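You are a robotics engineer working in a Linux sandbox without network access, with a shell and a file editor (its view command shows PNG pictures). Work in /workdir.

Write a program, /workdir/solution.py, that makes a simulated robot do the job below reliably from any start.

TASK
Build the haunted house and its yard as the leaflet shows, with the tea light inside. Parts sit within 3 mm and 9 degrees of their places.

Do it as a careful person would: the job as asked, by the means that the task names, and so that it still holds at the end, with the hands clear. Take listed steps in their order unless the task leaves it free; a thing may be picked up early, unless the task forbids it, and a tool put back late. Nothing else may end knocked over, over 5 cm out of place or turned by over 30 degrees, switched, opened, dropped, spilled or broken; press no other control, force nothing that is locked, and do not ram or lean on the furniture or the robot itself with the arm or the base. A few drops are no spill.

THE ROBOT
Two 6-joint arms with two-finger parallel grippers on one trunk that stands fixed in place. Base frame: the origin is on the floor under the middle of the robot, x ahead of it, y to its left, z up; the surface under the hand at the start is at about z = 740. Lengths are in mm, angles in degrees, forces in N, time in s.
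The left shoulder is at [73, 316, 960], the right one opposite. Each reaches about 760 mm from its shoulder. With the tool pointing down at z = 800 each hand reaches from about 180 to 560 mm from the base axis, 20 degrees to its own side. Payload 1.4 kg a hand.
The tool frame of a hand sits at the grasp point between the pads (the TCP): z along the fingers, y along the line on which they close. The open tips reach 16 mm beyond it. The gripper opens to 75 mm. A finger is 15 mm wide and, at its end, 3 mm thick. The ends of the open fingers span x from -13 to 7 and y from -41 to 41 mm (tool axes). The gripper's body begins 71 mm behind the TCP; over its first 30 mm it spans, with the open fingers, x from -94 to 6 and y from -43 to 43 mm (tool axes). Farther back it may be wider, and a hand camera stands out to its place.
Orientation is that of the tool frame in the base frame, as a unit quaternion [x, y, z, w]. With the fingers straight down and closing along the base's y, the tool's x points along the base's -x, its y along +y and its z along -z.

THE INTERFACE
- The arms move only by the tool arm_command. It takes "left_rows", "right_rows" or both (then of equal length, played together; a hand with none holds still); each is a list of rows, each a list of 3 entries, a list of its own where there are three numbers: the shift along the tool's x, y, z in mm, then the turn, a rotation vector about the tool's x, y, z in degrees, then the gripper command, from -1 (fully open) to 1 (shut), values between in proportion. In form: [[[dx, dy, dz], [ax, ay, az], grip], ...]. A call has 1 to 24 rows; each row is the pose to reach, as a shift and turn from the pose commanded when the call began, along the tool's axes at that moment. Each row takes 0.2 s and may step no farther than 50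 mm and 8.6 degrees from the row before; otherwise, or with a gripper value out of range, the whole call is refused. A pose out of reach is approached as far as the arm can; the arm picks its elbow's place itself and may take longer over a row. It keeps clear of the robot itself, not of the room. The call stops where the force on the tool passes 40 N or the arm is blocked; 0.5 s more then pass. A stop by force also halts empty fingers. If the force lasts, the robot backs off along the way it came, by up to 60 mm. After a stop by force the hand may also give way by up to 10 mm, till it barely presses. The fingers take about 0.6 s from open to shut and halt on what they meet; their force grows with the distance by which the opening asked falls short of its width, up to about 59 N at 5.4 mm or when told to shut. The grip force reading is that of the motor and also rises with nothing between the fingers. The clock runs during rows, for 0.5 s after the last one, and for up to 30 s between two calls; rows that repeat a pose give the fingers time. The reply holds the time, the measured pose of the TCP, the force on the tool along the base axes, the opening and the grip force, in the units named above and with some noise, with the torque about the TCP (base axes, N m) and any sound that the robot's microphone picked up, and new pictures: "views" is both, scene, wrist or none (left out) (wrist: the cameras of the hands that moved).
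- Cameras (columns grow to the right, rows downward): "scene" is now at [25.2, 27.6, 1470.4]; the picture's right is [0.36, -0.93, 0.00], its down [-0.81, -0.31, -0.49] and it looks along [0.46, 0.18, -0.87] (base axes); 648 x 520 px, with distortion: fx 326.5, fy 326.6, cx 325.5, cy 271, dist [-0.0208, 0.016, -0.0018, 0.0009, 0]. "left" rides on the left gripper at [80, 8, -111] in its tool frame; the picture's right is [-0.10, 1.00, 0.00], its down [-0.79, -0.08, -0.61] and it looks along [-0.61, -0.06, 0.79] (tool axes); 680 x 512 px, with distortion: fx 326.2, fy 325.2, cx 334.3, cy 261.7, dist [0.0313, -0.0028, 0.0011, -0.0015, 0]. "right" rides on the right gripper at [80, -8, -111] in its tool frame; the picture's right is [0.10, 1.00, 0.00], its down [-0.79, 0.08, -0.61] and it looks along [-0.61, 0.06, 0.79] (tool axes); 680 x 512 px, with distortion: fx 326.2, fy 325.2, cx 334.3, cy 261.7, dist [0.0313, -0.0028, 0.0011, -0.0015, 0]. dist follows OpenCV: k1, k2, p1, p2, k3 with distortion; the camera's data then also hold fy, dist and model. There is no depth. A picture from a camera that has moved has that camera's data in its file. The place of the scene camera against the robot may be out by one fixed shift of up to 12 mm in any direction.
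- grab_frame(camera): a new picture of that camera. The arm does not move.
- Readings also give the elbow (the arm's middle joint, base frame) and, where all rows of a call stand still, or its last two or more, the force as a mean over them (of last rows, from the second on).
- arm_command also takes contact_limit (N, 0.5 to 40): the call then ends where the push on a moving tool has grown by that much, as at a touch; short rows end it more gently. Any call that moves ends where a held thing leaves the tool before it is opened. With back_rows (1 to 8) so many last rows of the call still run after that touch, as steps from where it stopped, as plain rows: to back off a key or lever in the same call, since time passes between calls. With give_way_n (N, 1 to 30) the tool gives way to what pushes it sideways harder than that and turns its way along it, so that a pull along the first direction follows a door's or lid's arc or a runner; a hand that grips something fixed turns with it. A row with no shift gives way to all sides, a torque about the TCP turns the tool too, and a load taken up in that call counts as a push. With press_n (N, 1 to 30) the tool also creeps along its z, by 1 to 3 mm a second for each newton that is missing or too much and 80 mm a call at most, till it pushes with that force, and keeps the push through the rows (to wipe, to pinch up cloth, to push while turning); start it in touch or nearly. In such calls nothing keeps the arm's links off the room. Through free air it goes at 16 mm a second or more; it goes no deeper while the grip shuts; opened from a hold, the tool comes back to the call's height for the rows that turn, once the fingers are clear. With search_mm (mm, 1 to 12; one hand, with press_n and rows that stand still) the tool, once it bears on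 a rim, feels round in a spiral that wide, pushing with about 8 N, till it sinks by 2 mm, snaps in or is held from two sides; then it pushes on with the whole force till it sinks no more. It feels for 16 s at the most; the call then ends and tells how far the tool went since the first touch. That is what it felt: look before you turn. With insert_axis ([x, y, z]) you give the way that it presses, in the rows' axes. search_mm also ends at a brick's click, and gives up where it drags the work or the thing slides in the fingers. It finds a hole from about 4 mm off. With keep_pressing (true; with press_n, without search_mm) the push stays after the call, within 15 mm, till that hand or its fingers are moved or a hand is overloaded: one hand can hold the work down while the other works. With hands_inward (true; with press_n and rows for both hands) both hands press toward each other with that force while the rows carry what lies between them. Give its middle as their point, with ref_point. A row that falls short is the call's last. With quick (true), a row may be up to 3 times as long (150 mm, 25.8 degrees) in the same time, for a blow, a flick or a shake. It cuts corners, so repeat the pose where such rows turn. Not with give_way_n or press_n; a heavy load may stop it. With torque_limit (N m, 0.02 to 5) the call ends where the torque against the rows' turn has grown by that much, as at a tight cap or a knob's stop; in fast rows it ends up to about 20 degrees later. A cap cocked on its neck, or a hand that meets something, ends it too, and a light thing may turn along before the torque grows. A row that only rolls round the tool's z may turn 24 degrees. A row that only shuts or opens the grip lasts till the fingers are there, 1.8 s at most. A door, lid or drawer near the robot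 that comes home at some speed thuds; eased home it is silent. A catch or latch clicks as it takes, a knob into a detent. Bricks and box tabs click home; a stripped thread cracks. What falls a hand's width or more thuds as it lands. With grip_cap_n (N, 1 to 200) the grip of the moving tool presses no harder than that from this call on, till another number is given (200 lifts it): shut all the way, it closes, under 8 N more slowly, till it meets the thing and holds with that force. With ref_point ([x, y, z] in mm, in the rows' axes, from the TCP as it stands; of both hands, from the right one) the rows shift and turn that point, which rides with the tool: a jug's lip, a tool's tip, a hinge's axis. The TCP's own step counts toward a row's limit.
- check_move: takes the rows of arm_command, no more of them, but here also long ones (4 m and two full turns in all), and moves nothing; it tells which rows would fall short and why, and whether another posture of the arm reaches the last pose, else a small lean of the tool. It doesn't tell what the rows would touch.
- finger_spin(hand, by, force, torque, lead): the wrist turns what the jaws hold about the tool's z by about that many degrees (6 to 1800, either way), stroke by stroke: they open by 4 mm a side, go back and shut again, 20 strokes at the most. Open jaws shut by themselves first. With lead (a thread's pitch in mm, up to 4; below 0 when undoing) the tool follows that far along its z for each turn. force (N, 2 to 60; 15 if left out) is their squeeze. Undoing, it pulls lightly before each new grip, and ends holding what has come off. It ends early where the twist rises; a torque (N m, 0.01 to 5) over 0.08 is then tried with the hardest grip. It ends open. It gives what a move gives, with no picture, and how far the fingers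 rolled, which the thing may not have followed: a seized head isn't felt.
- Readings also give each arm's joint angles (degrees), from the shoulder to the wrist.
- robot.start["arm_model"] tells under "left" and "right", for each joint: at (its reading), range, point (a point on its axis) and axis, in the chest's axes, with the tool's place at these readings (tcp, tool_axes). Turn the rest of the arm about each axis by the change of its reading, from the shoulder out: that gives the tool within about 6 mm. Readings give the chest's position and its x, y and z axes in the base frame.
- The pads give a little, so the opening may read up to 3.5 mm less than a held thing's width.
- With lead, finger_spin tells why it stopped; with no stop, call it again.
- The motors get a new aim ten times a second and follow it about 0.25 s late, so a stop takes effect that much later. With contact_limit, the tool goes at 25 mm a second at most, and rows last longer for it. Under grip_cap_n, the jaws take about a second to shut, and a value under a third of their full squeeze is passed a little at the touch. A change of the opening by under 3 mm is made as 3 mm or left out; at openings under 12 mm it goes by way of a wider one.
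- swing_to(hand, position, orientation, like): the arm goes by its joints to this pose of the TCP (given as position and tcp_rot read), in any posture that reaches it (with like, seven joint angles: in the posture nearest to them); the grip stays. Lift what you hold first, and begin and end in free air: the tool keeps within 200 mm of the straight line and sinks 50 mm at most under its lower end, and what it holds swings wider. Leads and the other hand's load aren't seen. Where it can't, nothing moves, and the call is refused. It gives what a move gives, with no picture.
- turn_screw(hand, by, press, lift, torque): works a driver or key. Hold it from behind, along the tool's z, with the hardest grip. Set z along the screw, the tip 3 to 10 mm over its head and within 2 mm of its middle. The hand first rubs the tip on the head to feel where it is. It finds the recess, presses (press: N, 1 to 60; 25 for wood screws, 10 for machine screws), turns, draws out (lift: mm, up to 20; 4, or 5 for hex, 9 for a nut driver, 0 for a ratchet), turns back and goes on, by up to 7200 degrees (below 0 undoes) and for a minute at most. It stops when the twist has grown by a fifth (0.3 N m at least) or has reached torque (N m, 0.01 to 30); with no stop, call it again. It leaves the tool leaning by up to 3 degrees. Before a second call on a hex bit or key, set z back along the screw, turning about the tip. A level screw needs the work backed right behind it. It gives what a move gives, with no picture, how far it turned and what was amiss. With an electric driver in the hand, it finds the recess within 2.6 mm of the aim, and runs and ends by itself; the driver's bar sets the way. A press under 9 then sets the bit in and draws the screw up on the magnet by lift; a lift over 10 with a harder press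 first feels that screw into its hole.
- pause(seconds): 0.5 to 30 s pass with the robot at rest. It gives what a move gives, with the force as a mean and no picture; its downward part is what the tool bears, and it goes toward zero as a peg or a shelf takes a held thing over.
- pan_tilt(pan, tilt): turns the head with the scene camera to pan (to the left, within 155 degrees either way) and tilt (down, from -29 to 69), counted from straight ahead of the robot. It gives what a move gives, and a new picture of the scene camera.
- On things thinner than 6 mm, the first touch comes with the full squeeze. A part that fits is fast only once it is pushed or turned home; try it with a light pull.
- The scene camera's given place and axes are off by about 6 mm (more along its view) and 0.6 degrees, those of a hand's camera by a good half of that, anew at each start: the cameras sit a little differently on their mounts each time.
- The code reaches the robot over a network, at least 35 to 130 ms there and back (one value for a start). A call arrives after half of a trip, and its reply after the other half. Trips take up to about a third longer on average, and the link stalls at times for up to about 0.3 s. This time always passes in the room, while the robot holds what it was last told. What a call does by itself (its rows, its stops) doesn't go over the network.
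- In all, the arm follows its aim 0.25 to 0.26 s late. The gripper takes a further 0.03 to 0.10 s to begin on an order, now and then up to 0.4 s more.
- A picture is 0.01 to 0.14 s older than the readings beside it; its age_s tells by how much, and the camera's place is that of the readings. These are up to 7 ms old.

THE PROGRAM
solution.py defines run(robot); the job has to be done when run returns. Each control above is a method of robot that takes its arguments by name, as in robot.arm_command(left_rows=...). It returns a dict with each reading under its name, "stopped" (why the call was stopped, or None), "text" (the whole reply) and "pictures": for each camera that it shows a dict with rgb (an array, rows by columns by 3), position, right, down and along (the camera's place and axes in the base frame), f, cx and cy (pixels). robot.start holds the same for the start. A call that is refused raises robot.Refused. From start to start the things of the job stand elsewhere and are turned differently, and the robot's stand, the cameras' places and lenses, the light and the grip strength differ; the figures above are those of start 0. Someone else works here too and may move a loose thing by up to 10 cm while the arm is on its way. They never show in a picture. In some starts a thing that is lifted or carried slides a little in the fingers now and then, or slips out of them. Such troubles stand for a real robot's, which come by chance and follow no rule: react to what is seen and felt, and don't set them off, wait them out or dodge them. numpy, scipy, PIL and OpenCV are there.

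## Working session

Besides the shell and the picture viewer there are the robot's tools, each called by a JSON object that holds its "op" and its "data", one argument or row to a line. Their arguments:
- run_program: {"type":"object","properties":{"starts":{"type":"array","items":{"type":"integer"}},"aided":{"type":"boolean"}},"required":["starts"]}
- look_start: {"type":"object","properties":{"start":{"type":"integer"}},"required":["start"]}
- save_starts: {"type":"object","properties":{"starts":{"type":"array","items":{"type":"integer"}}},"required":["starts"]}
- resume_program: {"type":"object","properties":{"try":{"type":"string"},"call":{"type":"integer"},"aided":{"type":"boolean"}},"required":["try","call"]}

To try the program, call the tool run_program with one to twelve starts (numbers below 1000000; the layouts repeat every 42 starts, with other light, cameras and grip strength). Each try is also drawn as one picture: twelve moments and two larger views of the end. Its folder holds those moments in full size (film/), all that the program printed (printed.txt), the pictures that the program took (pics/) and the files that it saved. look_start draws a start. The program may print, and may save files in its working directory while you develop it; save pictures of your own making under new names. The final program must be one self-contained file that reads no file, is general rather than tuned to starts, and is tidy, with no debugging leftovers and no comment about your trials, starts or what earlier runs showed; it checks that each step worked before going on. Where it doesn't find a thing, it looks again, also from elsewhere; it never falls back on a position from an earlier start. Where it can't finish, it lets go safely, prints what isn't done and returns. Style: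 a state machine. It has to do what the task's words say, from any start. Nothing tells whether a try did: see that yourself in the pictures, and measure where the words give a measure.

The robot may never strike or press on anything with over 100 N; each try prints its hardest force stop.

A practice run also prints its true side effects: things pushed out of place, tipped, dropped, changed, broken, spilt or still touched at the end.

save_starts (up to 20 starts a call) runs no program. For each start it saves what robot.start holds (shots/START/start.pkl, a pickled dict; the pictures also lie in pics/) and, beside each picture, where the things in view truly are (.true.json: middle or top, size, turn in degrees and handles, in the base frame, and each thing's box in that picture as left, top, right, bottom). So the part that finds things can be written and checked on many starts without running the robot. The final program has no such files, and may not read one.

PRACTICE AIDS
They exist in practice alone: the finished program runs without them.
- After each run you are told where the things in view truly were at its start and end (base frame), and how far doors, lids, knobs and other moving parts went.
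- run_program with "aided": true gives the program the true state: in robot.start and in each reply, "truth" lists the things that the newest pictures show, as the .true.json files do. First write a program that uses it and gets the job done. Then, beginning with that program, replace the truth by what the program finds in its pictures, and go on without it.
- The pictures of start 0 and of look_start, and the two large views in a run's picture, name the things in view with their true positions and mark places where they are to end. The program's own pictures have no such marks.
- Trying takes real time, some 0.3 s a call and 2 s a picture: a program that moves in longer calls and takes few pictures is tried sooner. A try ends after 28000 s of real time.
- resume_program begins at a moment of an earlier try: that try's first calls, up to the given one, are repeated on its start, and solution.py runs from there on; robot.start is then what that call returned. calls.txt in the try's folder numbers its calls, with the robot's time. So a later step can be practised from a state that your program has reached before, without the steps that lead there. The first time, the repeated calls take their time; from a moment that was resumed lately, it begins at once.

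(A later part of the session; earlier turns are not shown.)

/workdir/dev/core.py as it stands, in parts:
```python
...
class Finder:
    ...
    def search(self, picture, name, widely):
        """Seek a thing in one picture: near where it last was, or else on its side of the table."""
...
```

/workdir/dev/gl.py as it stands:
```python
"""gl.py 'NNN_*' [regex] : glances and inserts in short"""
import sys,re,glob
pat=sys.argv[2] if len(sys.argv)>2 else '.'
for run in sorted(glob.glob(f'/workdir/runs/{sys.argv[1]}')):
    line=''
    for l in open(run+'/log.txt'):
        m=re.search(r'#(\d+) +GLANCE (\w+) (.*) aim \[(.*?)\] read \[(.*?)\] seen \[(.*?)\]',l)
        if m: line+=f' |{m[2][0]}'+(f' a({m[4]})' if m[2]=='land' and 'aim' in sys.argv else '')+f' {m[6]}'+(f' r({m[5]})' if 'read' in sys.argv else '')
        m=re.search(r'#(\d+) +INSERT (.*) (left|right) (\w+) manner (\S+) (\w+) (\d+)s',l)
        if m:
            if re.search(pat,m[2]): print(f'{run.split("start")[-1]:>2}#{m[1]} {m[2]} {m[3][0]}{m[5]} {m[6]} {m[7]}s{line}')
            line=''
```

```bash
cd /workdir/dev; grep -h -E "GLANCE|INSERT" ../runs/024_start186/log.txt | grep -E "left wall|forked" | cut -c1-150 | head -90
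```

```text
 232.7 #92   GLANCE land left wall aim [0.0 -2.0] read [1.1 -0.9 0.6] seen [1.7 -2.2 1.1] state [1.7 -2.1 9.3 -15.8 -0.0 0.1]
 235.9 #96   GLANCE land left wall aim [-0.9 -1.5] read [-1.2 -1.3 0.8] seen [-0.2 -3.2 1.4] state [-0.2 -3.1 9.6 -16.0 0.1 0.3]
 241.1 #102   GLANCE land left wall aim [-0.8 -0.6] read [-0.0 -0.3 0.3] seen [1.1 -2.0 1.0] state [1.1 -1.9 9.2 -16.0 -0.1 -0.0]
 244.3 #105   GLANCE hook left wall aim [-0.8 -0.6] read [-0.1 3.3 -0.8] seen [0.7 0.2 0.2] state [0.7 0.3 8.4 -16.5 0.1 -0.1]
 247.7 #108   GLANCE hook left wall aim [-0.8 -0.6] read [-0.5 3.7 -1.1] seen [0.5 0.1 -0.0] state [0.5 0.1 8.2 -16.9 0.1 -0.2]
 250.9 #111   GLANCE hook left wall aim [-0.8 -0.6] read [-0.7 4.0 -1.1] seen [0.5 0.1 -0.2] state [0.5 0.1 8.1 -16.8 0.3 -0.2]
 250.9 #111   INSERT left wall left slot manner 1 FAIL 24s
 258.0 #120   GLANCE land left wall aim [-0.8 -0.6] read [-0.2 0.7 0.4] seen [-0.2 0.3 0.7] state [-0.2 0.4 9.0 -15.9 0.1 -0.0]
 261.9 #125   GLANCE land left wall aim [-0.5 -1.9] read [0.1 -1.1 1.3] seen [0.4 -2.6 1.5] state [0.4 -2.5 9.7 -16.0 0.0 0.1]
 265.9 #130   GLANCE land left wall aim [-0.6 -1.2] read [-0.6 -1.2 1.3] seen [-0.6 -2.8 1.5] state [-0.6 -2.7 9.7 -16.0 0.1 0.2]
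 270.0 #135   GLANCE land left wall aim [-0.2 -0.6] read [-0.0 -0.8 1.0] seen [0.2 -2.2 1.3] state [0.2 -2.2 9.6 -16.0 0.1 0.3]
 270.0 #135   INSERT left wall left slot manner 1 FAIL 16s
 275.9 #143   GLANCE land left wall aim [-0.3 -0.5] read [1.7 0.1 0.8] seen [0.7 0.7 0.9] state [0.7 0.8 9.1 -16.0 0.0 -0.4]
 280.1 #148   GLANCE land left wall aim [-0.2 -2.4] read [-0.5 -1.8 1.2] seen [-1.1 -2.1 1.3] state [-1.1 -2.0 9.6 -16.0 0.0 -0.1]
 284.2 #153   GLANCE land left wall aim [0.5 -2.1] read [1.0 -2.2 1.6] seen [-0.1 -2.2 1.3] state [-0.1 -2.1 9.5 -16.0 0.2 -0.0]
 287.5 #157   GLANCE land left wall aim [0.7 -2.0] read [1.5 -1.8 1.3] seen [0.5 -1.3 1.1] state [0.5 -1.3 9.3 -15.9 0.1 -0.1]
 287.5 #157   INSERT left wall left slot manner 1 FAIL 14s
 300.8 #167   GLANCE land left wall aim [0.0 -2.0] read [0.1 -3.3 -0.3] seen [0.2 -2.4 -0.2] state [0.2 2.4 8.1 15.8 -0.1 0.3]
 304.3 #170   GLANCE hook left wall aim [0.0 -2.0] read [0.1 0.9 -1.6] seen [0.1 -0.7 -1.1] state [0.1 0.6 7.1 16.1 -0.3 -0.3]
 307.7 #173   GLANCE hook left wall aim [0.0 -2.0] read [-0.0 1.0 -1.9] seen [0.1 -0.7 -0.9] state [0.1 0.6 7.3 16.4 -0.5 -0.2]
 311.2 #176   GLANCE hook left wall aim [0.0 -2.0] read [0.2 2.2 -2.2] seen [0.1 -0.6 -1.1] state [0.1 0.5 7.1 16.4 -0.6 -0.3]
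 311.2 #176   INSERT left wall left slot manner -1 FAIL 14s
 317.2 #184   GLANCE land left wall aim [0.0 -2.0] read [1.0 -1.8 -1.0] seen [-0.2 -2.2 -0.3] state [-0.2 2.2 7.9 15.9 0.1 -0.1]
 320.6 #187   GLANCE hook left wall aim [0.0 -2.0] read [1.1 0.3 -2.2] seen [-0.0 -0.7 -1.2] state [-0.0 0.6 7.0 16.2 -0.2 -0.3]
 323.9 #190   GLANCE hook left wall aim [0.0 -2.0] read [0.8 1.7 -2.3] seen [-0.0 -0.6 -1.3] state [-0.0 0.5 7.0 16.6 -0.3 -0.3]
 327.4 #193   GLANCE hook left wall aim [0.0 -2.0] read [1.0 1.8 -2.7] seen [-0.0 -0.6 -1.4] state [-0.0 0.5 6.9 16.2 -0.4 -0.4]
 327.4 #193   INSERT left wall left slot manner -1 FAIL 13s
 333.5 #201   GLANCE land left wall aim [0.0 -2.0] read [0.8 -2.6 -1.1] seen [0.1 -2.8 -0.2] state [0.1 2.7 8.1 16.2 -0.3 0.2]
 336.9 #204   GLANCE hook left wall aim [0.0 -2.0] read [0.1 0.3 -2.5] seen [-0.1 -0.7 -1.3] state [-0.1 0.6 6.9 16.2 -0.4 -0.4]
 340.4 #207   GLANCE hook left wall aim [0.0 -2.0] read [0.3 1.6 -2.8] seen [-0.1 -0.6 -1.3] state [-0.1 0.5 7.0 16.5 -0.7 -0.4]
 343.8 #210   GLANCE hook left wall aim [0.0 -2.0] read [0.5 1.8 -3.1] seen [-0.1 -0.5 -1.3] state [-0.1 0.5 7.0 16.4 -0.7 -0.4]
 343.8 #210   INSERT left wall left slot manner -1 FAIL 13s
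 368.2 #224   GLANCE land left wall aim [0.0 -2.0] read [-1.4 0.7 -2.8] seen [-0.7 -0.1 -2.4] state [-0.7 -0.1 5.8 -15.5 0.1 -0.3]
 372.1 #227   GLANCE press_home left wall aim [0.0 -2.0] read [-1.3 1.9 -8.7] seen [-1.2 0.3 -7.9] state [-1.2 0.3 -0.2 -0.2 0.6 -0.2]
 372.1 #227   INSERT left wall left slot manner 1 OK 9s
 409.3 #249   GLANCE land left wall aim [0.0 -2.0] read [0.1 -0.9 -1.1] seen [-0.4 -1.4 -1.0] state [-0.4 -1.3 7.3 -16.0 0.1 0.2]
 412.5 #252   GLANCE hook left wall aim [0.0 -2.0] read [1.3 0.6 -2.2] seen [0.3 -0.5 -1.8] state [0.3 -0.4 6.5 -16.5 0.0 -0.0]
 416.1 #255   GLANCE press_home left wall aim [0.0 -2.0] read [1.9 0.6 -8.0] seen [0.6 -0.1 -7.3] state [0.6 -0.1 0.4 -0.8 0.3 -0.1]
 416.1 #255   INSERT left wall right slot manner 1 OK 11s
 980.7 #636   GLANCE land forked tree aim [0.0 -2.0] read [-0.2 -2.0 -0.3] seen [-0.4 -2.1 0.2] state [-0.4 -2.1 8.5 -15.8 -0.2 -0.1]
 984.4 #639   GLANCE hook forked tree aim [0.0 -2.0] read [-0.4 1.2 -2.4] seen [-0.6 -0.1 -0.8] state [-0.6 -0.1 7.4 -15.9 -0.3 -0.3]
 988.2 #642   GLANCE hook forked tree aim [0.0 -2.0] read [-0.1 2.1 -2.9] seen [-0.5 -0.2 -1.0] state [-0.6 -0.1 7.3 -16.2 -0.6 -0.2]
 991.8 #645   GLANCE hook forked tree aim [0.0 -2.0] read [-0.4 2.4 -2.7] seen [-0.6 -0.1 -1.0] state [-0.6 -0.0 7.3 -16.5 -0.8 -0.2]
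 991.8 #645   INSERT forked tree left slot manner 1 FAIL 17s
 999.8 #653   GLANCE land forked tree aim [0.0 -2.0] read [-1.0 0.0 -1.0] seen [-1.1 -0.6 -0.3] state [-1.2 -0.6 7.9 -15.7 0.2 -0.2]
1003.5 #656   GLANCE hook forked tree aim [0.0 -2.0] read [-0.5 2.3 -2.4] seen [-0.7 -0.2 -0.7] state [-0.7 -0.1 7.5 -15.9 -0.2 -0.4]
1007.4 #659   GLANCE hook forked tree aim [0.0 -2.0] read [-0.4 1.9 -2.5] seen [-0.6 -0.2 -0.8] state [-0.6 -0.1 7.5 -16.2 -0.4 -0.4]
1011.2 #662   GLANCE hook forked tree aim [0.0 -2.0] read [-0.2 2.3 -2.4] seen [-0.6 -0.2 -1.0] state [-0.6 -0.1 7.2 -16.4 -0.6 -0.2]
1011.2 #662   INSERT forked tree left slot manner 1 FAIL 16s
1019.9 #671   GLANCE land forked tree aim [0.0 -2.0] read [-1.3 -1.6 -0.5] seen [-1.2 -0.8 -0.3] state [-1.2 -0.7 8.0 -15.6 0.4 -0.0]
1023.7 #674   GLANCE hook forked tree aim [0.0 -2.0] read [-1.0 1.1 -2.2] seen [-0.6 -0.2 -1.0] state [-0.6 -0.2 7.2 -15.8 -0.2 -0.2]
1027.5 #677   GLANCE hook forked tree aim [0.0 -2.0] read [-0.6 2.3 -2.6] seen [-0.5 -0.1 -1.0] state [-0.5 -0.1 7.2 -16.2 -0.5 -0.1]
1031.3 #680   GLANCE hook forked tree aim [0.0 -2.0] read [-1.0 2.4 -2.8] seen [-0.5 -0.0 -1.0] state [-0.5 0.0 7.2 -16.3 -0.5 -0.0]
1031.3 #680   INSERT forked tree left slot manner 1 FAIL 17s
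1047.9 #691   GLANCE land forked tree aim [0.0 -2.0] read [-1.6 -0.8 -1.0] seen [-0.9 -1.1 -0.3] state [-0.9 -1.0 8.0 -15.7 -0.1 -0.1]
1051.6 #694   GLANCE hook forked tree aim [0.0 -2.0] read [-0.9 1.1 -2.2] seen [-0.4 -0.1 -1.1] state [-0.4 0.0 7.2 -15.8 -0.6 -0.1]
1055.5 #697   GLANCE hook forked tree aim [0.0 -2.0] read [-0.9 2.6 -2.9] seen [-0.3 -0.3 -1.0] state [-0.3 -0.3 7.2 -16.3 -1.1 -0.3]
1059.4 #700   GLANCE hook forked tree aim [0.0 -2.0] read [-0.1 2.9 -2.9] seen [-0.4 -0.3 -1.1] state [-0.4 -0.2 7.2 -16.6 -1.2 -0.4]
1059.4 #700   INSERT forked tree left slot manner 1 FAIL 15s
1068.9 #710   GLANCE land forked tree aim [0.0 -2.0] read [-0.7 -1.7 -0.3] seen [-1.0 -2.1 -0.1] state [-1.0 -2.0 8.2 -15.9 0.1 0.0]
1072.6 #713   GLANCE hook forked tree aim [0.0 -2.0] read [-0.1 1.7 -2.0] seen [-0.3 -0.2 -1.0] state [-0.3 -0.1 7.2 -15.9 -0.4 -0.3]
1076.5 #716   GLANCE hook forked tree aim [0.0 -2.0] read [0.2 2.6 -2.2] seen [-0.2 -0.3 -1.2] state [-0.2 -0.2 7.0 -16.4 -0.7 -0.2]
1080.3 #719   GLANCE hook forked tree aim [0.0 -2.0] read [-0.1 2.8 -2.5] seen [-0.4 -0.3 -1.1] state [-0.4 -0.2 7.2 -16.6 -1.0 -0.4]
1080.3 #719   INSERT forked tree left slot manner 1 FAIL 17s
1087.6 #727   GLANCE land forked tree aim [0.0 -2.0] read [-1.7 -0.6 -0.0] seen [-2.0 -1.2 0.3] state [-2.0 -1.1 8.5 -15.8 0.4 -0.1]
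1092.0 #732   GLANCE land forked tree aim [1.0 -2.2] read [1.6 -2.3 -0.2] seen [1.2 -2.9 0.1] state [1.2 -2.8 8.4 -16.0 0.0 -0.4]
1095.8 #735   GLANCE hook forked tree aim [1.0 -2.2] read [0.1 1.5 -2.2] seen [0.3 -0.3 -0.9] state [0.3 -0.2 7.3 -15.7 -0.1 -0.4]
1099.6 #738   GLANCE hook forked tree aim [1.0 -2.2] read [0.6 2.6 -2.1] seen [-0.0 -0.1 -1.2] state [-0.0 0.0 7.0 -16.1 -0.3 -0.0]
1103.5 #741   GLANCE hook forked tree aim [1.0 -2.2] read [0.6 2.7 -2.2] seen [0.2 -0.2 -1.2] state [0.2 -0.2 7.0 -16.1 -0.3 -0.2]
1103.5 #741   INSERT forked tree left slot manner 1 FAIL 20s
1134.4 #756   GLANCE land forked tree aim [0.0 -2.0] read [2.0 -2.9 -0.8] seen [0.5 -1.9 -0.1] state [0.5 -1.9 8.2 -16.1 0.2 0.0]
1138.2 #759   GLANCE hook forked tree aim [0.0 -2.0] read [1.7 -0.7 -2.5] seen [0.0 -0.1 -1.1] state [0.0 0.0 7.2 -16.2 0.1 -0.1]
1142.2 #762   GLANCE hook forked tree aim [0.0 -2.0] read [1.8 -0.1 -2.7] seen [0.1 -0.2 -1.1] state [0.1 -0.1 7.2 -16.9 0.3 -0.1]
1145.9 #765   GLANCE hook forked tree aim [0.0 -2.0] read [1.4 1.5 -2.5] seen [0.0 -0.2 -1.2] state [0.0 -0.1 7.1 -17.2 0.3 -0.2]
1145.9 #765   INSERT forked tree left slot manner 1 FAIL 18s
1153.5 #773   GLANCE land forked tree aim [0.0 -2.0] read [0.3 -1.6 -1.8] seen [0.1 -0.1 -0.9] state [0.1 0.0 7.4 -15.9 0.3 -0.0]
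1158.0 #778   GLANCE land forked tree aim [-0.0 -3.3] read [0.7 -4.6 -0.2] seen [0.9 -3.4 0.2] state [0.9 -3.3 8.4 -16.0 0.0 -0.0]
1161.7 #781   GLANCE hook forked tree aim [-0.0 -3.3] read [0.5 -1.4 -2.4] seen [0.9 -0.1 -1.0] state [0.9 -0.0 7.3 -15.9 -0.1 -0.1]
1165.3 #784   GLANCE hook forked tree aim [-0.0 -3.3] read [1.1 0.7 -2.4] seen [0.7 -0.1 -1.1] state [0.7 -0.0 7.1 -16.3 -0.1 -0.1]
1168.9 #787   GLANCE hook forked tree aim [-0.0 -3.3] read [1.5 1.4 -2.5] seen [0.6 -0.1 -0.9] state [0.6 -0.0 7.4 -16.8 0.1 -0.1]
1168.9 #787   INSERT forked tree left slot manner 1 FAIL 20s
1176.2 #795   GLANCE land forked tree aim [-0.0 -3.3] read [0.3 -2.8 -0.9] seen [0.2 -2.0 0.2] state [0.2 -1.9 8.4 -15.8 0.0 -0.0]
1180.1 #798   GLANCE hook forked tree aim [-0.0 -3.3] read [0.3 0.3 -1.7] seen [0.2 -0.0 -0.8] state [0.2 0.0 7.5 -15.9 -0.1 -0.0]
1183.8 #801   GLANCE hook forked tree aim [-0.0 -3.3] read [1.3 0.8 -2.4] seen [0.2 -0.1 -1.1] state [0.2 -0.0 7.1 -16.3 -0.1 -0.1]
1187.6 #804   GLANCE hook forked tree aim [-0.0 -3.3] read [1.2 1.3 -3.0] seen [0.1 -0.2 -1.1] state [0.1 -0.1 7.2 -16.7 0.2 -0.1]
1187.6 #804   INSERT forked tree left slot manner 1 FAIL 16s
1212.2 #817   GLANCE land forked tree aim [0.0 -2.0] read [1.5 -3.2 -0.4] seen [1.2 -1.9 0.5] state [1.2 -1.8 8.7 -16.0 -0.1 -0.2]
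1216.3 #820   GLANCE hook forked tree aim [0.0 -2.0] read [1.2 -0.6 -2.5] seen [0.9 -0.0 -0.5] state [0.9 0.1 7.7 -16.6 -0.3 0.0]
1220.0 #823   GLANCE hook forked tree aim [0.0 -2.0] read [1.7 0.2 -2.9] seen [0.7 -0.1 -0.7] state [0.7 -0.1 7.5 -17.1 -0.3 0.1]
1223.8 #826   GLANCE hook forked tree aim [0.0 -2.0] read [1.7 0.8 -3.0] seen [0.7 -0.0 -0.5] state [0.7 0.1 7.8 -17.7 -0.3 0.1]
```

```bash
cd /workdir/dev; diff src_bak_022/70_skills.py src/70_skills.py | head -220
```

```text
10c10,11
< LANDING = np.array([0, -2.2])  # where a leading edge is set down: along its joint, and across it toward the far wall
---
> LANDING = np.array([0, -2.0])  # where a leading edge is set down: along its joint, and across it toward the far wall
> SLIP_ON_SLOPE, SUNK = 2.4, -1.5  # how far it slips downhill as it lands; how deep it is once it has hooked in
46c47,48
<             if back + up > 30 and slack(self.belief.postures(self.side, np.array(way))).min() > 1:
---
>             spare = slack(self.belief.postures(self.side, np.array([drawn_in(self.side, pose, 3) for pose in way]))).min()
>             if back + up > 30 and spare > 0:
49c51,52
<                 ways.append((math.hypot(back, up) / 8 + 1.2 * up / 50 - min(free[-1], 18) - 5 * min(free.min(), 4), way))
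---
>                 merit = min(free[-1], 18) + 5 * min(free.min(), 4) + 6 * min(spare, 2.5)
>                 ways.append((math.hypot(back, up) / 8 + 1.2 * up / 50 - merit, way))
98c101,105
<     def draw_out(self, spot, height):
---
>     def board_stays(self, board):
>         fit = self.eyes.thing(self.eyes.take(self.side), board)
>         return fit is None or fit.share > 0.45
> 
>     def draw_out(self, spot, depth):
101a109,114
> 
>         def rise(height):
>             self.arms.slide(self.side, shift(*height * up) @ start, step=6)
>             self.check_grip()
>             return (self.belief.pose(self.side) - start)[:3, 3] @ up
> 
105c118
<                     self.side, shift(*part * spot.stroke * up) @ start, piece[:3, :3] @ rubbing(2 * part, sideways) + 1.5 * up,
---
>                     self.side, shift(*part * depth * up) @ start, piece[:3, :3] @ rubbing(2 * part, sideways) + 1.5 * up,
107,110c120,126
<             self.arms.slide(self.side, shift(*height * up) @ start, step=6)
<             self.check_grip()
<             self.shortfall = height - (self.belief.pose(self.side) - start)[:3, 3] @ up
<             if spot.joint == "flat" or self.shortfall < 5.3:
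---
>             short = depth + HOVER - rise(depth + HOVER)
>             self.shortfall = short
>             doubtful = spot.joint == "slot" and depth > 5 and short > 1.5
>             if spot.joint == "flat" or short < 5.3 and (not doubtful or self.board_stays(spot.board)):
>                 return True
>             if rise(0) > 4.5:  # it had come out, and now stands on the board
>                 rise(depth + HOVER)
112d127
<             self.arms.slide(self.side, start, step=6)
117,119c132,135
<         x, y, z = (inv(self.belief.pose(spot.board) @ spot.place) @ self.belief.pose(self.name))[:3, 3]
<         if math.hypot(x, y) < 15 and z < spot.stroke + 6:
<             self.draw_out(spot, spot.stroke + HOVER - z)
---
>         if spot.board:
>             x, y, z = (inv(self.belief.pose(spot.board) @ spot.place) @ self.belief.pose(self.name))[:3, 3]
>             if math.hypot(x, y) < 15 and z < spot.stroke + 6:
>                 self.draw_out(spot, spot.stroke - z)
140,141c156,157
<             pose = inv(self.belief.pose(spot.board)) @ self.belief.pose(self.name)
<             self.belief.put(self.name, spot.board, flat(*pose[:2, 3], 0, heading(pose)), LAID)
---
>             pose = self.belief.pose(self.name)
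>             self.belief.put(self.name, None, flat(*pose[:2, 3], TOP, heading(pose)), LAID)
169c185
<         self.aim = LANDING * bool(manner)
---
>         self.aim = (LANDING + (SLIP_ON_SLOPE * pose[2, 0], 0)) * bool(manner)
194c210
<     def push(self, relative, press, sideways=(0, 0, 0), point=(0, 0, 0), command=None):
---
>     def push(self, relative, press, sideways=(0, 0, 0), point=(0, 0, 0)):
198c214,221
<         return self.arms.bearing(self.side, self.tool(relative), force, apply(seat @ relative, [point])[0], command)
---
>         return self.arms.bearing(self.side, self.tool(relative), force, apply(seat @ relative, [point])[0])
> 
>     def bear(self, across, press, pull, way):
>         """The command under which the leading edge, so far across from where it is, presses and pulls on its way."""
>         axes = self.seat()[:3, :3] * (1, self.draw, 1)
>         move = shift(*across * axes[:, 1])
>         return self.arms.bearing(self.side, move @ self.belief.pose(self.side), axes @ (0, pull, -press),
>                                  apply(move @ self.belief.pose(self.name), [self.edge])[0], axes @ way)
226c249
<             slips = None if self.name == "tea light" and camera == self.side else 6 * SLIPS
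---
>             slips = 6 * SLIPS if camera == self.watcher or self.name in ROOFS else None
282c305
<         """Set the leading edge down in the joint's mouth. Where it is seen to have missed, lift it and aim off."""
---
>         """Set the leading edge down in the joint's mouth; gives its height. If it misses, lift it and aim off."""
285c308
<             self.arms.slide(self.side, self.tool(self.leaning(*self.aim, -3)), step=2.5)
---
>             self.arms.slide(self.side, self.tool(self.leaning(*self.aim, -2.7)), step=2.5)
287,288c310,311
<             if abs(along) < 1.35 and -4 < across < -0.3 and height < 1.2 or height < -0.8 and abs(along) < 2.5 and across < 1:
<                 return True
---
>             if abs(along) < 1.35 and -3.7 < across < -0.3 and height < 1.0 or height < SUNK and abs(along) < 2.5 and across < 1.5:
>                 return height
290,291c313,314
<             self.aim = np.clip(self.aim - 0.75 * ((along, across) - LANDING - 0.55 * lag), LANDING - 4, LANDING + 4)
<         return False
---
>             self.aim = np.clip(self.aim - 0.75 * ((along, across) - LANDING - 0.4 * lag), LANDING - 4.5, LANDING + 4.5)
>         return None
293,304c316,333
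<     def hook(self):
<         """Draw the leading edge against the joint's far wall, and right the piece there; tells whether it has sunk in."""
<         pull, landed = np.array([0, 1.3 * self.draw, 0]), self.leading(self.state())[2]
<         drawn = self.push(self.leaning(*self.aim, 0), 0, pull, self.edge, self.arms.aims[self.side])
<         self.follow((drawn, 4), (drawn, 1), (self.push(self.leaning(0, 0.3, -2), 2.2, pull, self.edge), 2),
<                     (self.push(self.leaning(0, 0.3, -4, 3.0), 2.7, pull / 2, self.edge), 6))
<         for sideways in (1.2, 0):
<             if self.leading(self.state())[2] < min(landed - 2.2, -3) or self.leading(self.glance())[2] < -2.5:
<                 return True
<             if sideways:
<                 self.wiggle(self.leaning(0, 0, -3, 2.0), 2.7, sideways)
<         return False
---
>     def hook(self, height):
>         """Draw the leading edge, lightly pressed, against the joint's far wall; tells whether it has sunk in there."""
>         down, onward = (0, 0, -3), (0, 3, 1.5)
>         for pull in (1.2, 2.0, 2.8):
>             if height < SUNK:
>                 break
>             before, drawn = self.leading(self.state())[2], self.bear(2.5, 1.1, pull, onward)
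>             self.follow((self.bear(0, 1.2, 0, down), 2), (drawn, 4), (drawn, 1), (self.bear(2.5, 2.6, pull / 2, down), 3))
>             along, across, height = (0, 0, -3) if self.leading(self.state())[2] < before - 2.2 else self.leading(self.glance())
>             if abs(along) > 2.5 or across > 3:
>                 return False
>         return height < SUNK
> 
>     def right(self):
>         """Turn the piece upright about its leading edge."""
>         pull = np.array([0, 1.3 * self.draw, 0])
>         self.follow((self.push(self.leaning(0, 0.3, -2.5), 2.2, pull, self.edge), 2),
>                     (self.push(self.leaning(0, 0.3, -4, 3.0), 2.7, pull / 2, self.edge), 6), (self.push(np.eye(4), self.press), 4))
334c363
<         """Press the piece down, upright, till it is seen to be home."""
---
>         """Rub the piece down till it is seen to be home."""
336,337d364
<         if self.manner or self.spot.joint == "flat":
<             self.follow((self.push(np.eye(4), self.press), 4))
340c367
<             if seen[2] < highest or not sideways:
---
>             if seen[2] < highest or not sideways or self.manner and seen[2] > self.spot.stroke - 1:
348c375,381
<         elif not (self.land() and self.hook() if self.manner else self.lower()):
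---
>             self.follow((self.push(np.eye(4), self.press), 4))
>         elif self.manner:
>             height = self.land()
>             if height is None or not self.hook(height):
>                 return False
>             self.right()
>         elif not self.lower():
357c390
<         if not self.hand.draw_out(self.spot, max(self.spot.stroke + 12 - self.state()[2], 4)):
---
>         if not self.hand.draw_out(self.spot, max(self.spot.stroke - self.state()[2], -9)):
```

```bash
cd /workdir/dev; cat > hk.py <<'EOF'
import sys,re,glob
import numpy as np
from collections import defaultdict
rows=[]
for run in sorted(glob.glob(f'/workdir/runs/{sys.argv[1]}')):
    g=[]
    for l in open(run+'/log.txt'):
        m=re.search(r'#(\d+) +GLANCE (\w+) (.*) aim \[(.*?)\] read \[(.*?)\] seen \[(.*?)\] state \[(.*?)\]',l)
        if m: g.append((m[2],*[np.array(m[i].split(),float) for i in (5,6,7)]))
        m=re.search(r'#(\d+) +INSERT (.*) (left|right) (\w+) manner (\S+) (\w+) (\d+)s',l)
        if m: rows.append((run.split('start')[-1],int(m[1]),m[2],m[3],m[4],int(m[5]),m[6]=='OK',g)); g=[]
if __name__=='__main__':
    S=[r for r in rows if r[4]=='slot']
    from collections import Counter
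    print(len(S),Counter((r[7][-1][0],r[6]) for r in S))
    for r in S:
        if r[7][-1][0]=='press_home' and not r[6]: print(r[:6],[(k[0],list(s)) for k,rd,s,st in r[7]])
    for kind in ('wall','gable','forked','grave','pumpk','ghost','fence'):
        h=[[s[2] for k,rd,s,st in r[7] if k=='hook'] for r in S if kind in r[2]]
        last=[x[-1] for x in h if x]
        print(kind,len(h),np.histogram(last,np.arange(-3.5,0.8,0.25))[0])
    print(np.arange(-3.5,0.8,0.25))
EOF
python3 hk.py '024_*' | sed 's/np.float64//g'
```

```text
478 Counter({('hook', False): 348, ('press_home', True): 122, ('land', False): 6, ('press_home', False): 2})
('186', 881, 'forked tree', 'left', 'slot', -1) [('l', [(0.1), (-1.0), (-0.8)]), ('h', [(-0.0), (-1.3), (-1.8)]), ('p', [(3.8), (-0.2), (-8.6)])]
('199', 1036, 'ghost', 'right', 'slot', -1) [('l', [(-2.3), (0.0), (-0.7)]), ('l', [(-0.9), (-2.2), (-0.2)]), ('h', [(-1.7), (-0.6), (-1.4)]), ('h', [(-1.8), (0.4), (-1.3)]), ('h', [(-2.1), (-0.5), (-1.7)]), ('p', [(-3.1), (-0.1), (-7.9)])]
wall 53 [ 0  0  0  0  0  0 10  8 18  8  1  0  0  2  1  0  1]
gable 26 [0 0 0 0 0 0 0 0 6 7 8 3 0 0 0 0 0]
forked 181 [ 0  0  0  0  0  0 10  8 42 47 46  6 14  3  0  1  0]
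grave 70 [ 0  0  0  0  0  0  1 13 20 10  9  4  2  1  5  1  0]
pumpk 21 [0 0 0 0 2 0 1 3 0 3 6 0 0 0 0 0 0]
ghost 61 [ 0  0  0  0  0  1  6  6 15  9 17  3  1  0  0  0  0]
fence 65 [ 0  0  0  0  1  3  1  4 10 13 21  8  1  0  0  0  0]
[-3.5  -3.25 -3.   -2.75 -2.5  -2.25 -2.   -1.75 -1.5  -1.25 -1.   -0.75
 -0.5  -0.25  0.    0.25  0.5   0.75]
```

```bash
cd /workdir/dev; python3 gl.py '022_*' 'ghost|grave|fence|forked' | grep -v "^159\|^131" | cut -c1-210 | head -90
```

```text
126#332 forked tree l1 OK 9s |l -0.7 -3.2 -0.0 |p -0.5 0.1 -7.6
126#394 left gravestone r-1 OK 15s |l 1.5 -2.4 -0.3 |l -0.2 -2.3 -0.3 |p 0.1 0.2 -7.4
126#418 right gravestone r-1 OK 10s |l 1.1 -2.3 -0.7 |p -0.0 0.3 -7.3
126#495 ghost r-1 OK 10s |l 0.7 -1.0 -0.2 |p -0.3 0.3 -7.1
126#558 ghost l1 FAIL 31s |l 9.0 1.3 3.9 |l 4.8 -1.8 4.4 |l 6.2 0.8 3.9 |l 4.7 -3.0 4.1
126#590 ghost l1 FAIL 32s |l 4.6 1.4 3.9 |l 2.8 -0.2 2.4 |l 4.5 -3.6 4.3 |l 4.9 1.2 3.4
126#622 ghost l1 FAIL 33s |l 5.1 -0.4 4.0 |l 4.7 0.4 3.6 |l 5.0 -2.8 3.5 |l 5.2 0.6 3.0
126#657 ghost l-1 FAIL 29s |l 7.9 -4.8 3.3 |l 5.4 -4.0 3.6 |l 4.1 -4.9 2.3 |l 4.1 -3.4 2.2
126#689 ghost l-1 FAIL 29s |l 5.1 -3.9 3.8 |l 4.6 -3.4 2.8 |l 4.0 -3.9 3.7 |l 4.4 -3.1 2.8
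126#721 ghost l-1 FAIL 29s |l 4.5 -2.7 3.0 |l 4.1 -3.8 3.0 |l 5.8 -3.8 3.6 |l 4.9 -3.9 3.0
129#397 forked tree l-1 OK 10s |l 0.1 -1.3 1.1 |p 0.7 -0.2 -7.5
129#428 forked tree r-1 OK 16s |l -1.6 -1.6 -0.4 |l -1.0 -0.9 -1.0 |p -0.1 -0.3 -7.4
129#480 left gravestone r-1 OK 10s |l 1.1 -1.0 -0.8 |p 0.3 0.1 -7.4
129#503 right gravestone r-1 OK 10s |l 0.5 -1.3 -0.9 |p 0.3 0.2 -7.6
129#585 ghost l-1 OK 11s |l -0.3 -3.5 -0.3 |p 0.3 0.2 -7.4
129#611 left fence r-1 OK 12s |l 0.5 -1.9 -0.5 |p -0.0 0.2 -7.3
136#430 forked tree l-1 OK 10s |l -0.7 -1.0 -0.4 |p 0.3 0.1 -7.4
136#487 left gravestone r-1 FAIL 14s |l 0.8 -3.3 -0.1 |h 0.4 -2.0 0.1 |h -0.3 -2.3 0.1
136#504 left gravestone r-1 FAIL 16s |l -1.3 -1.9 -0.7 |h -1.0 -0.3 -0.3 |h -1.6 -0.4 -0.2
136#518 left gravestone r-1 OK 12s |l -0.3 -2.8 -0.4 |p 0.3 0.0 -7.3
136#541 right gravestone r-1 OK 11s |l 0.6 -1.9 -1.3 |p 0.1 -0.0 -7.4
136#631 ghost l-1 OK 13s |l 0.9 -0.3 -0.7 |p 0.0 0.0 -7.4
136#659 left fence r-1 FAIL 14s |l -0.5 -2.2 -0.3 |h -1.0 -0.1 -0.3 |h 0.1 -1.6 -0.0
136#672 left fence r-1 OK 11s |l -0.7 -0.8 -0.9 |p 0.3 -0.0 -7.6
137#501 forked tree l1 OK 18s |l 1.5 -2.4 -0.2 |l 1.0 -2.8 -0.2 |p 0.5 0.0 -7.2
137#553 left gravestone r-1 OK 11s |l -1.1 -2.0 -0.9 |p 0.0 -0.2 -8.4
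137#578 left gravestone r-1 OK 12s |l -0.1 -2.0 -0.6 |p -0.3 0.1 -7.7
137#601 right gravestone r-1 OK 12s |l 1.1 -1.8 -1.0 |p 1.0 -0.2 -8.5
137#627 right gravestone r-1 OK 14s |l 0.2 -2.1 -1.1 |h 0.7 -0.2 -1.1 |p -0.3 -0.0 -8.5
139#436 forked tree l-1 OK 10s |l -1.5 -1.7 -0.9 |p 0.0 -0.3 -8.2
139#462 forked tree r-1 OK 11s |l -0.2 -1.6 -1.1 |p 0.4 -0.0 -7.7
139#518 left gravestone r-1 OK 14s |l 1.4 -2.4 -0.4 |l 0.3 -1.7 -0.6 |p -0.1 0.6 -7.4
139#549 right gravestone r-1 OK 14s |l 1.5 -1.3 -0.6 |l 0.9 -2.4 -0.6 |p 0.3 0.2 -7.4
139#631 ghost r-1 OK 14s |l 1.2 -1.3 -0.5 |p -0.6 0.3 -8.4
139#658 ghost l-1 FAIL 16s |l 1.0 -0.9 -0.5 |h 0.9 -1.1 -0.0 |h 1.4 -1.4 0.1
139#674 ghost l-1 FAIL 15s |l 0.9 -0.8 -0.7 |h 1.2 -0.8 -0.5 |h 1.4 -1.8 0.2
139#690 ghost l-1 FAIL 15s |l -0.4 -1.8 -0.5 |h -0.2 -2.0 0.1 |h 1.0 -3.9 0.2
140#504 forked tree l-1 FAIL 17s |l -0.8 -2.6 4.0 |l -0.7 -2.5 3.9 |l 0.6 -2.8 3.9 |l 0.7 -2.7 4.0
140#531 forked tree l-1 FAIL 20s |l -0.7 -0.6 3.4 |l 1.1 -1.2 3.4 |l 0.8 -1.1 3.6 |l -0.2 -1.2 3.6
140#559 forked tree l-1 FAIL 21s |l -0.6 -0.4 3.1 |l 0.3 -1.9 3.4 |l -0.4 -1.9 3.3 |l -0.1 -1.9 3.4
140#591 forked tree l-1 FAIL 20s |l -1.0 -1.1 3.1 |l -2.6 -1.1 5.0 |l 1.2 -2.3 3.2 |l 1.6 -2.3 3.1
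140#620 forked tree l-1 FAIL 22s |l -0.4 -1.2 2.7 |l -0.4 -1.1 2.7 |l -0.4 -1.7 2.8 |l -0.3 -1.8 2.8
140#647 forked tree l-1 FAIL 20s |l -2.0 -0.9 5.5 |l 1.6 -2.3 2.6 |l 0.8 -2.0 2.5 |l -0.3 -1.3 2.1
150#666 forked tree l1 OK 11s |l 0.5 -3.0 0.2 |p -0.3 0.0 -7.3
151#417 forked tree l1 OK 12s |l 0.3 -0.2 -1.2 |p 0.2 0.0 -7.2
151#482 left gravestone r1 FAIL 13s |l -0.0 -2.6 -0.6 |h -0.3 -0.4 -0.7 |h -0.3 -0.6 -0.6
151#494 left gravestone r1 OK 10s |l -1.3 -2.1 -1.0 |p 0.2 0.7 -8.4
151#517 right gravestone r-1 OK 10s |l -0.1 -3.2 -0.5 |p -0.1 0.1 -7.8
151#567 ghost r-1 FAIL 15s |l -0.4 -1.5 -0.1 |h -0.4 -0.9 -0.6 |h -0.3 -1.0 -0.4
151#586 ghost r-1 FAIL 19s |l -2.4 -1.1 -0.4 |l 0.0 -2.4 0.0 |h 0.1 -1.3 -0.5 |h 0.1 -1.6 -0.5
151#598 ghost r-1 OK 10s |l -0.6 -1.2 -0.7 |p 0.2 0.4 -8.4
151#626 ghost l-1 OK 12s |l -0.2 -3.0 -0.1 |p 0.3 0.1 -7.4
151#656 left fence r-1 OK 16s |l -1.4 -2.5 -0.6 |l 0.8 -2.9 -0.5 |p -0.1 0.3 -7.3
153#342 forked tree l-1 FAIL 10s |l -1.7 -3.3 -5.9 |p -2.8 3.0 -15.1
153#355 forked tree l-1 FAIL 10s |l -0.9 -2.2 -2.5 |p -2.6 6.4 -10.6
153#377 forked tree l-1 OK 21s |l -1.8 -0.9 -0.5 |l 0.9 -1.8 -0.2 |h 1.0 -0.2 -2.3 |p -2.5 -0.3 -7.5
153#407 forked tree r-1 OK 14s |l -1.6 -2.0 -0.3 |l -0.5 -1.9 -0.9 |p 0.4 0.1 -7.3
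153#463 left gravestone r-1 OK 11s |l 1.2 -2.1 -0.4 |p 0.0 0.3 -7.5
153#487 right gravestone r-1 OK 10s |l 1.3 -2.0 -0.6 |p -0.1 0.5 -7.6
153#569 ghost l-1 FAIL 13s |l -0.8 -1.3 -0.7 |h -0.6 -0.8 0.1 |h -0.1 -1.3 0.2
153#583 ghost l-1 OK 12s |l -0.7 -0.5 -0.8 |p -0.2 0.1 -7.7
153#614 left fence r-1 OK 15s |l 1.0 -4.7 0.3 |l 0.4 -3.3 0.1 |p -0.3 -0.0 -7.5
153#637 right fence r-1 OK 12s |l 0.4 -3.0 -0.3 |p -0.2 0.0 -7.8
164#330 forked tree l-1 OK 11s |l 0.8 -0.6 -0.8 |p 0.2 -0.3 -8.0
164#357 forked tree r-1 OK 12s |l 0.2 -0.1 -1.7 |p 0.3 0.2 -7.5
164#418 left gravestone r-1 OK 12s |l 0.5 0.1 -1.3 |p 0.4 0.6 -7.2
164#445 right gravestone r-1 OK 13s |l -0.4 -2.6 -0.5 |p 0.3 0.3 -7.5
164#500 ghost r-1 OK 12s |l 0.8 -2.6 -0.3 |p -0.1 0.1 -7.1
164#531 left fence r-1 OK 18s |l 3.5 -2.4 -0.1 |l 0.8 -1.7 -0.5 |p -0.3 0.2 -7.8
164#564 right fence r1 FAIL 27s |l 1.4 -3.3 1.3 |l 0.8 -2.1 0.8 |h -0.3 -0.4 -3.3 |p -0.3 -0.2 -5.9 |p -0.2 -0.3 -5.9 |p -0.3 -0.2 -6.0
164#580 right fence r1 OK 10s |l 1.1 -3.8 0.3 |p 0.2 -0.0 -7.2
```

```bash
cd /workdir/dev; cat lg | head -30; grep -n -E "hop |INSERT|PRINT|drawn" ../runs/024_start194/log.txt | head -24 | cut -c1-160
```

```text
#!/usr/bin/env python3
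"""lg RUN [a b] [-f fits] [-m moves] [-t truth] [-c cands] [-g regex]"""
import sys,re,glob
A=sys.argv[1:]; g=None
if '-g' in A: i=A.index('-g'); g=A[i+1]; del A[i:i+2]
fl=''.join(a[1:] for a in A if a[0]=='-'); A=[a for a in A if a[0]!='-']
run=sorted(glob.glob(f'/workdir/runs/{A[0]}'))[-1]; a,b=(int(A[1]),int(A[2])) if len(A)>2 else (0,99999)
for l in open(run+'/log.txt'):
    m=re.match(r' *([\d.]+) #(\d+)( +)(.*)',l)
    if not m: print(l.rstrip()); continue
    t,n,ind,s=m.groups(); n=int(n)
    if not a<=n<=b: continue
    if g: 
        if not re.search(g,s): continue
    elif s.startswith('('):
        if 'c' not in fl: continue
    elif s.startswith('TRUTH'):
        if 't' not in fl: continue
    elif re.match(r'. .*: (ok|NO) ',s):
        if 'f' not in fl and ': NO' not in s or 'fingers: ok' in s: continue
    elif re.match(r'[lr] \S+<',s):
        if 'm' not in fl: continue
        s=re.sub(r' rows (\d+)',r'x\1',s)
        if 'F' not in fl: s=re.sub(r' F \[.*?\]','',s)
        if 'l' not in fl: s=re.sub(r' lag \[.*?\]','',s)
    elif s.startswith('at '):
        if 'a' not in fl: continue
    print(f'{float(t):.0f}#{n}',s.strip()[:170])
171:  65.9 #26   hop tea light right grasp 14 cost 3.3 to place
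197:  83.9 #34     drawn tea light True shortfall -0.3
231: 103.6 #45   INSERT tea light right recess manner -1 OK 7s
244: 108.6 #49   hop left wall left grasp 12 cost 0.1 to place
265: 126.1 #59     drawn left wall True shortfall -0.3
312: 152.9 #77   INSERT left wall left slot manner 1 OK 12s
325: 158.3 #81   hop right wall left grasp 10 cost 0.2 to place
344: 169.9 #87     drawn right wall True shortfall 0.8
416: 207.1 #115   INSERT right wall left slot manner 1 OK 24s
429: 212.9 #119   hop window gable right grasp 55 cost 1.6 to place
449: 225.5 #127     drawn window gable True shortfall 4.5
538: 280.3 #165   INSERT window gable right lap manner 0 FAIL 44s
541: 284.9 #167     drawn window gable True shortfall 4.1
602: 296.4 #176 PRINT fit: the base is not where it was
692: 348.9 #196 PRINT fit: the base is not where it was
777: 388.4 #212 PRINT fit: the base is not where it was
862: 426.2 #228 PRINT fit: the base is not where it was
946: 476.3 #245 PRINT fit: the base is not where it was
1031: 513.9 #259 PRINT fit: the base is not where it was
1115: 557.0 #275 PRINT fit: the base is not where it was
1199: 589.5 #290 PRINT fit: the base is not where it was
1283: 627.0 #305 PRINT fit: the base is not where it was
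1368: 665.0 #321 PRINT fit: the base is not where it was
1452: 706.5 #338 PRINT fit: the base is not where it was
```

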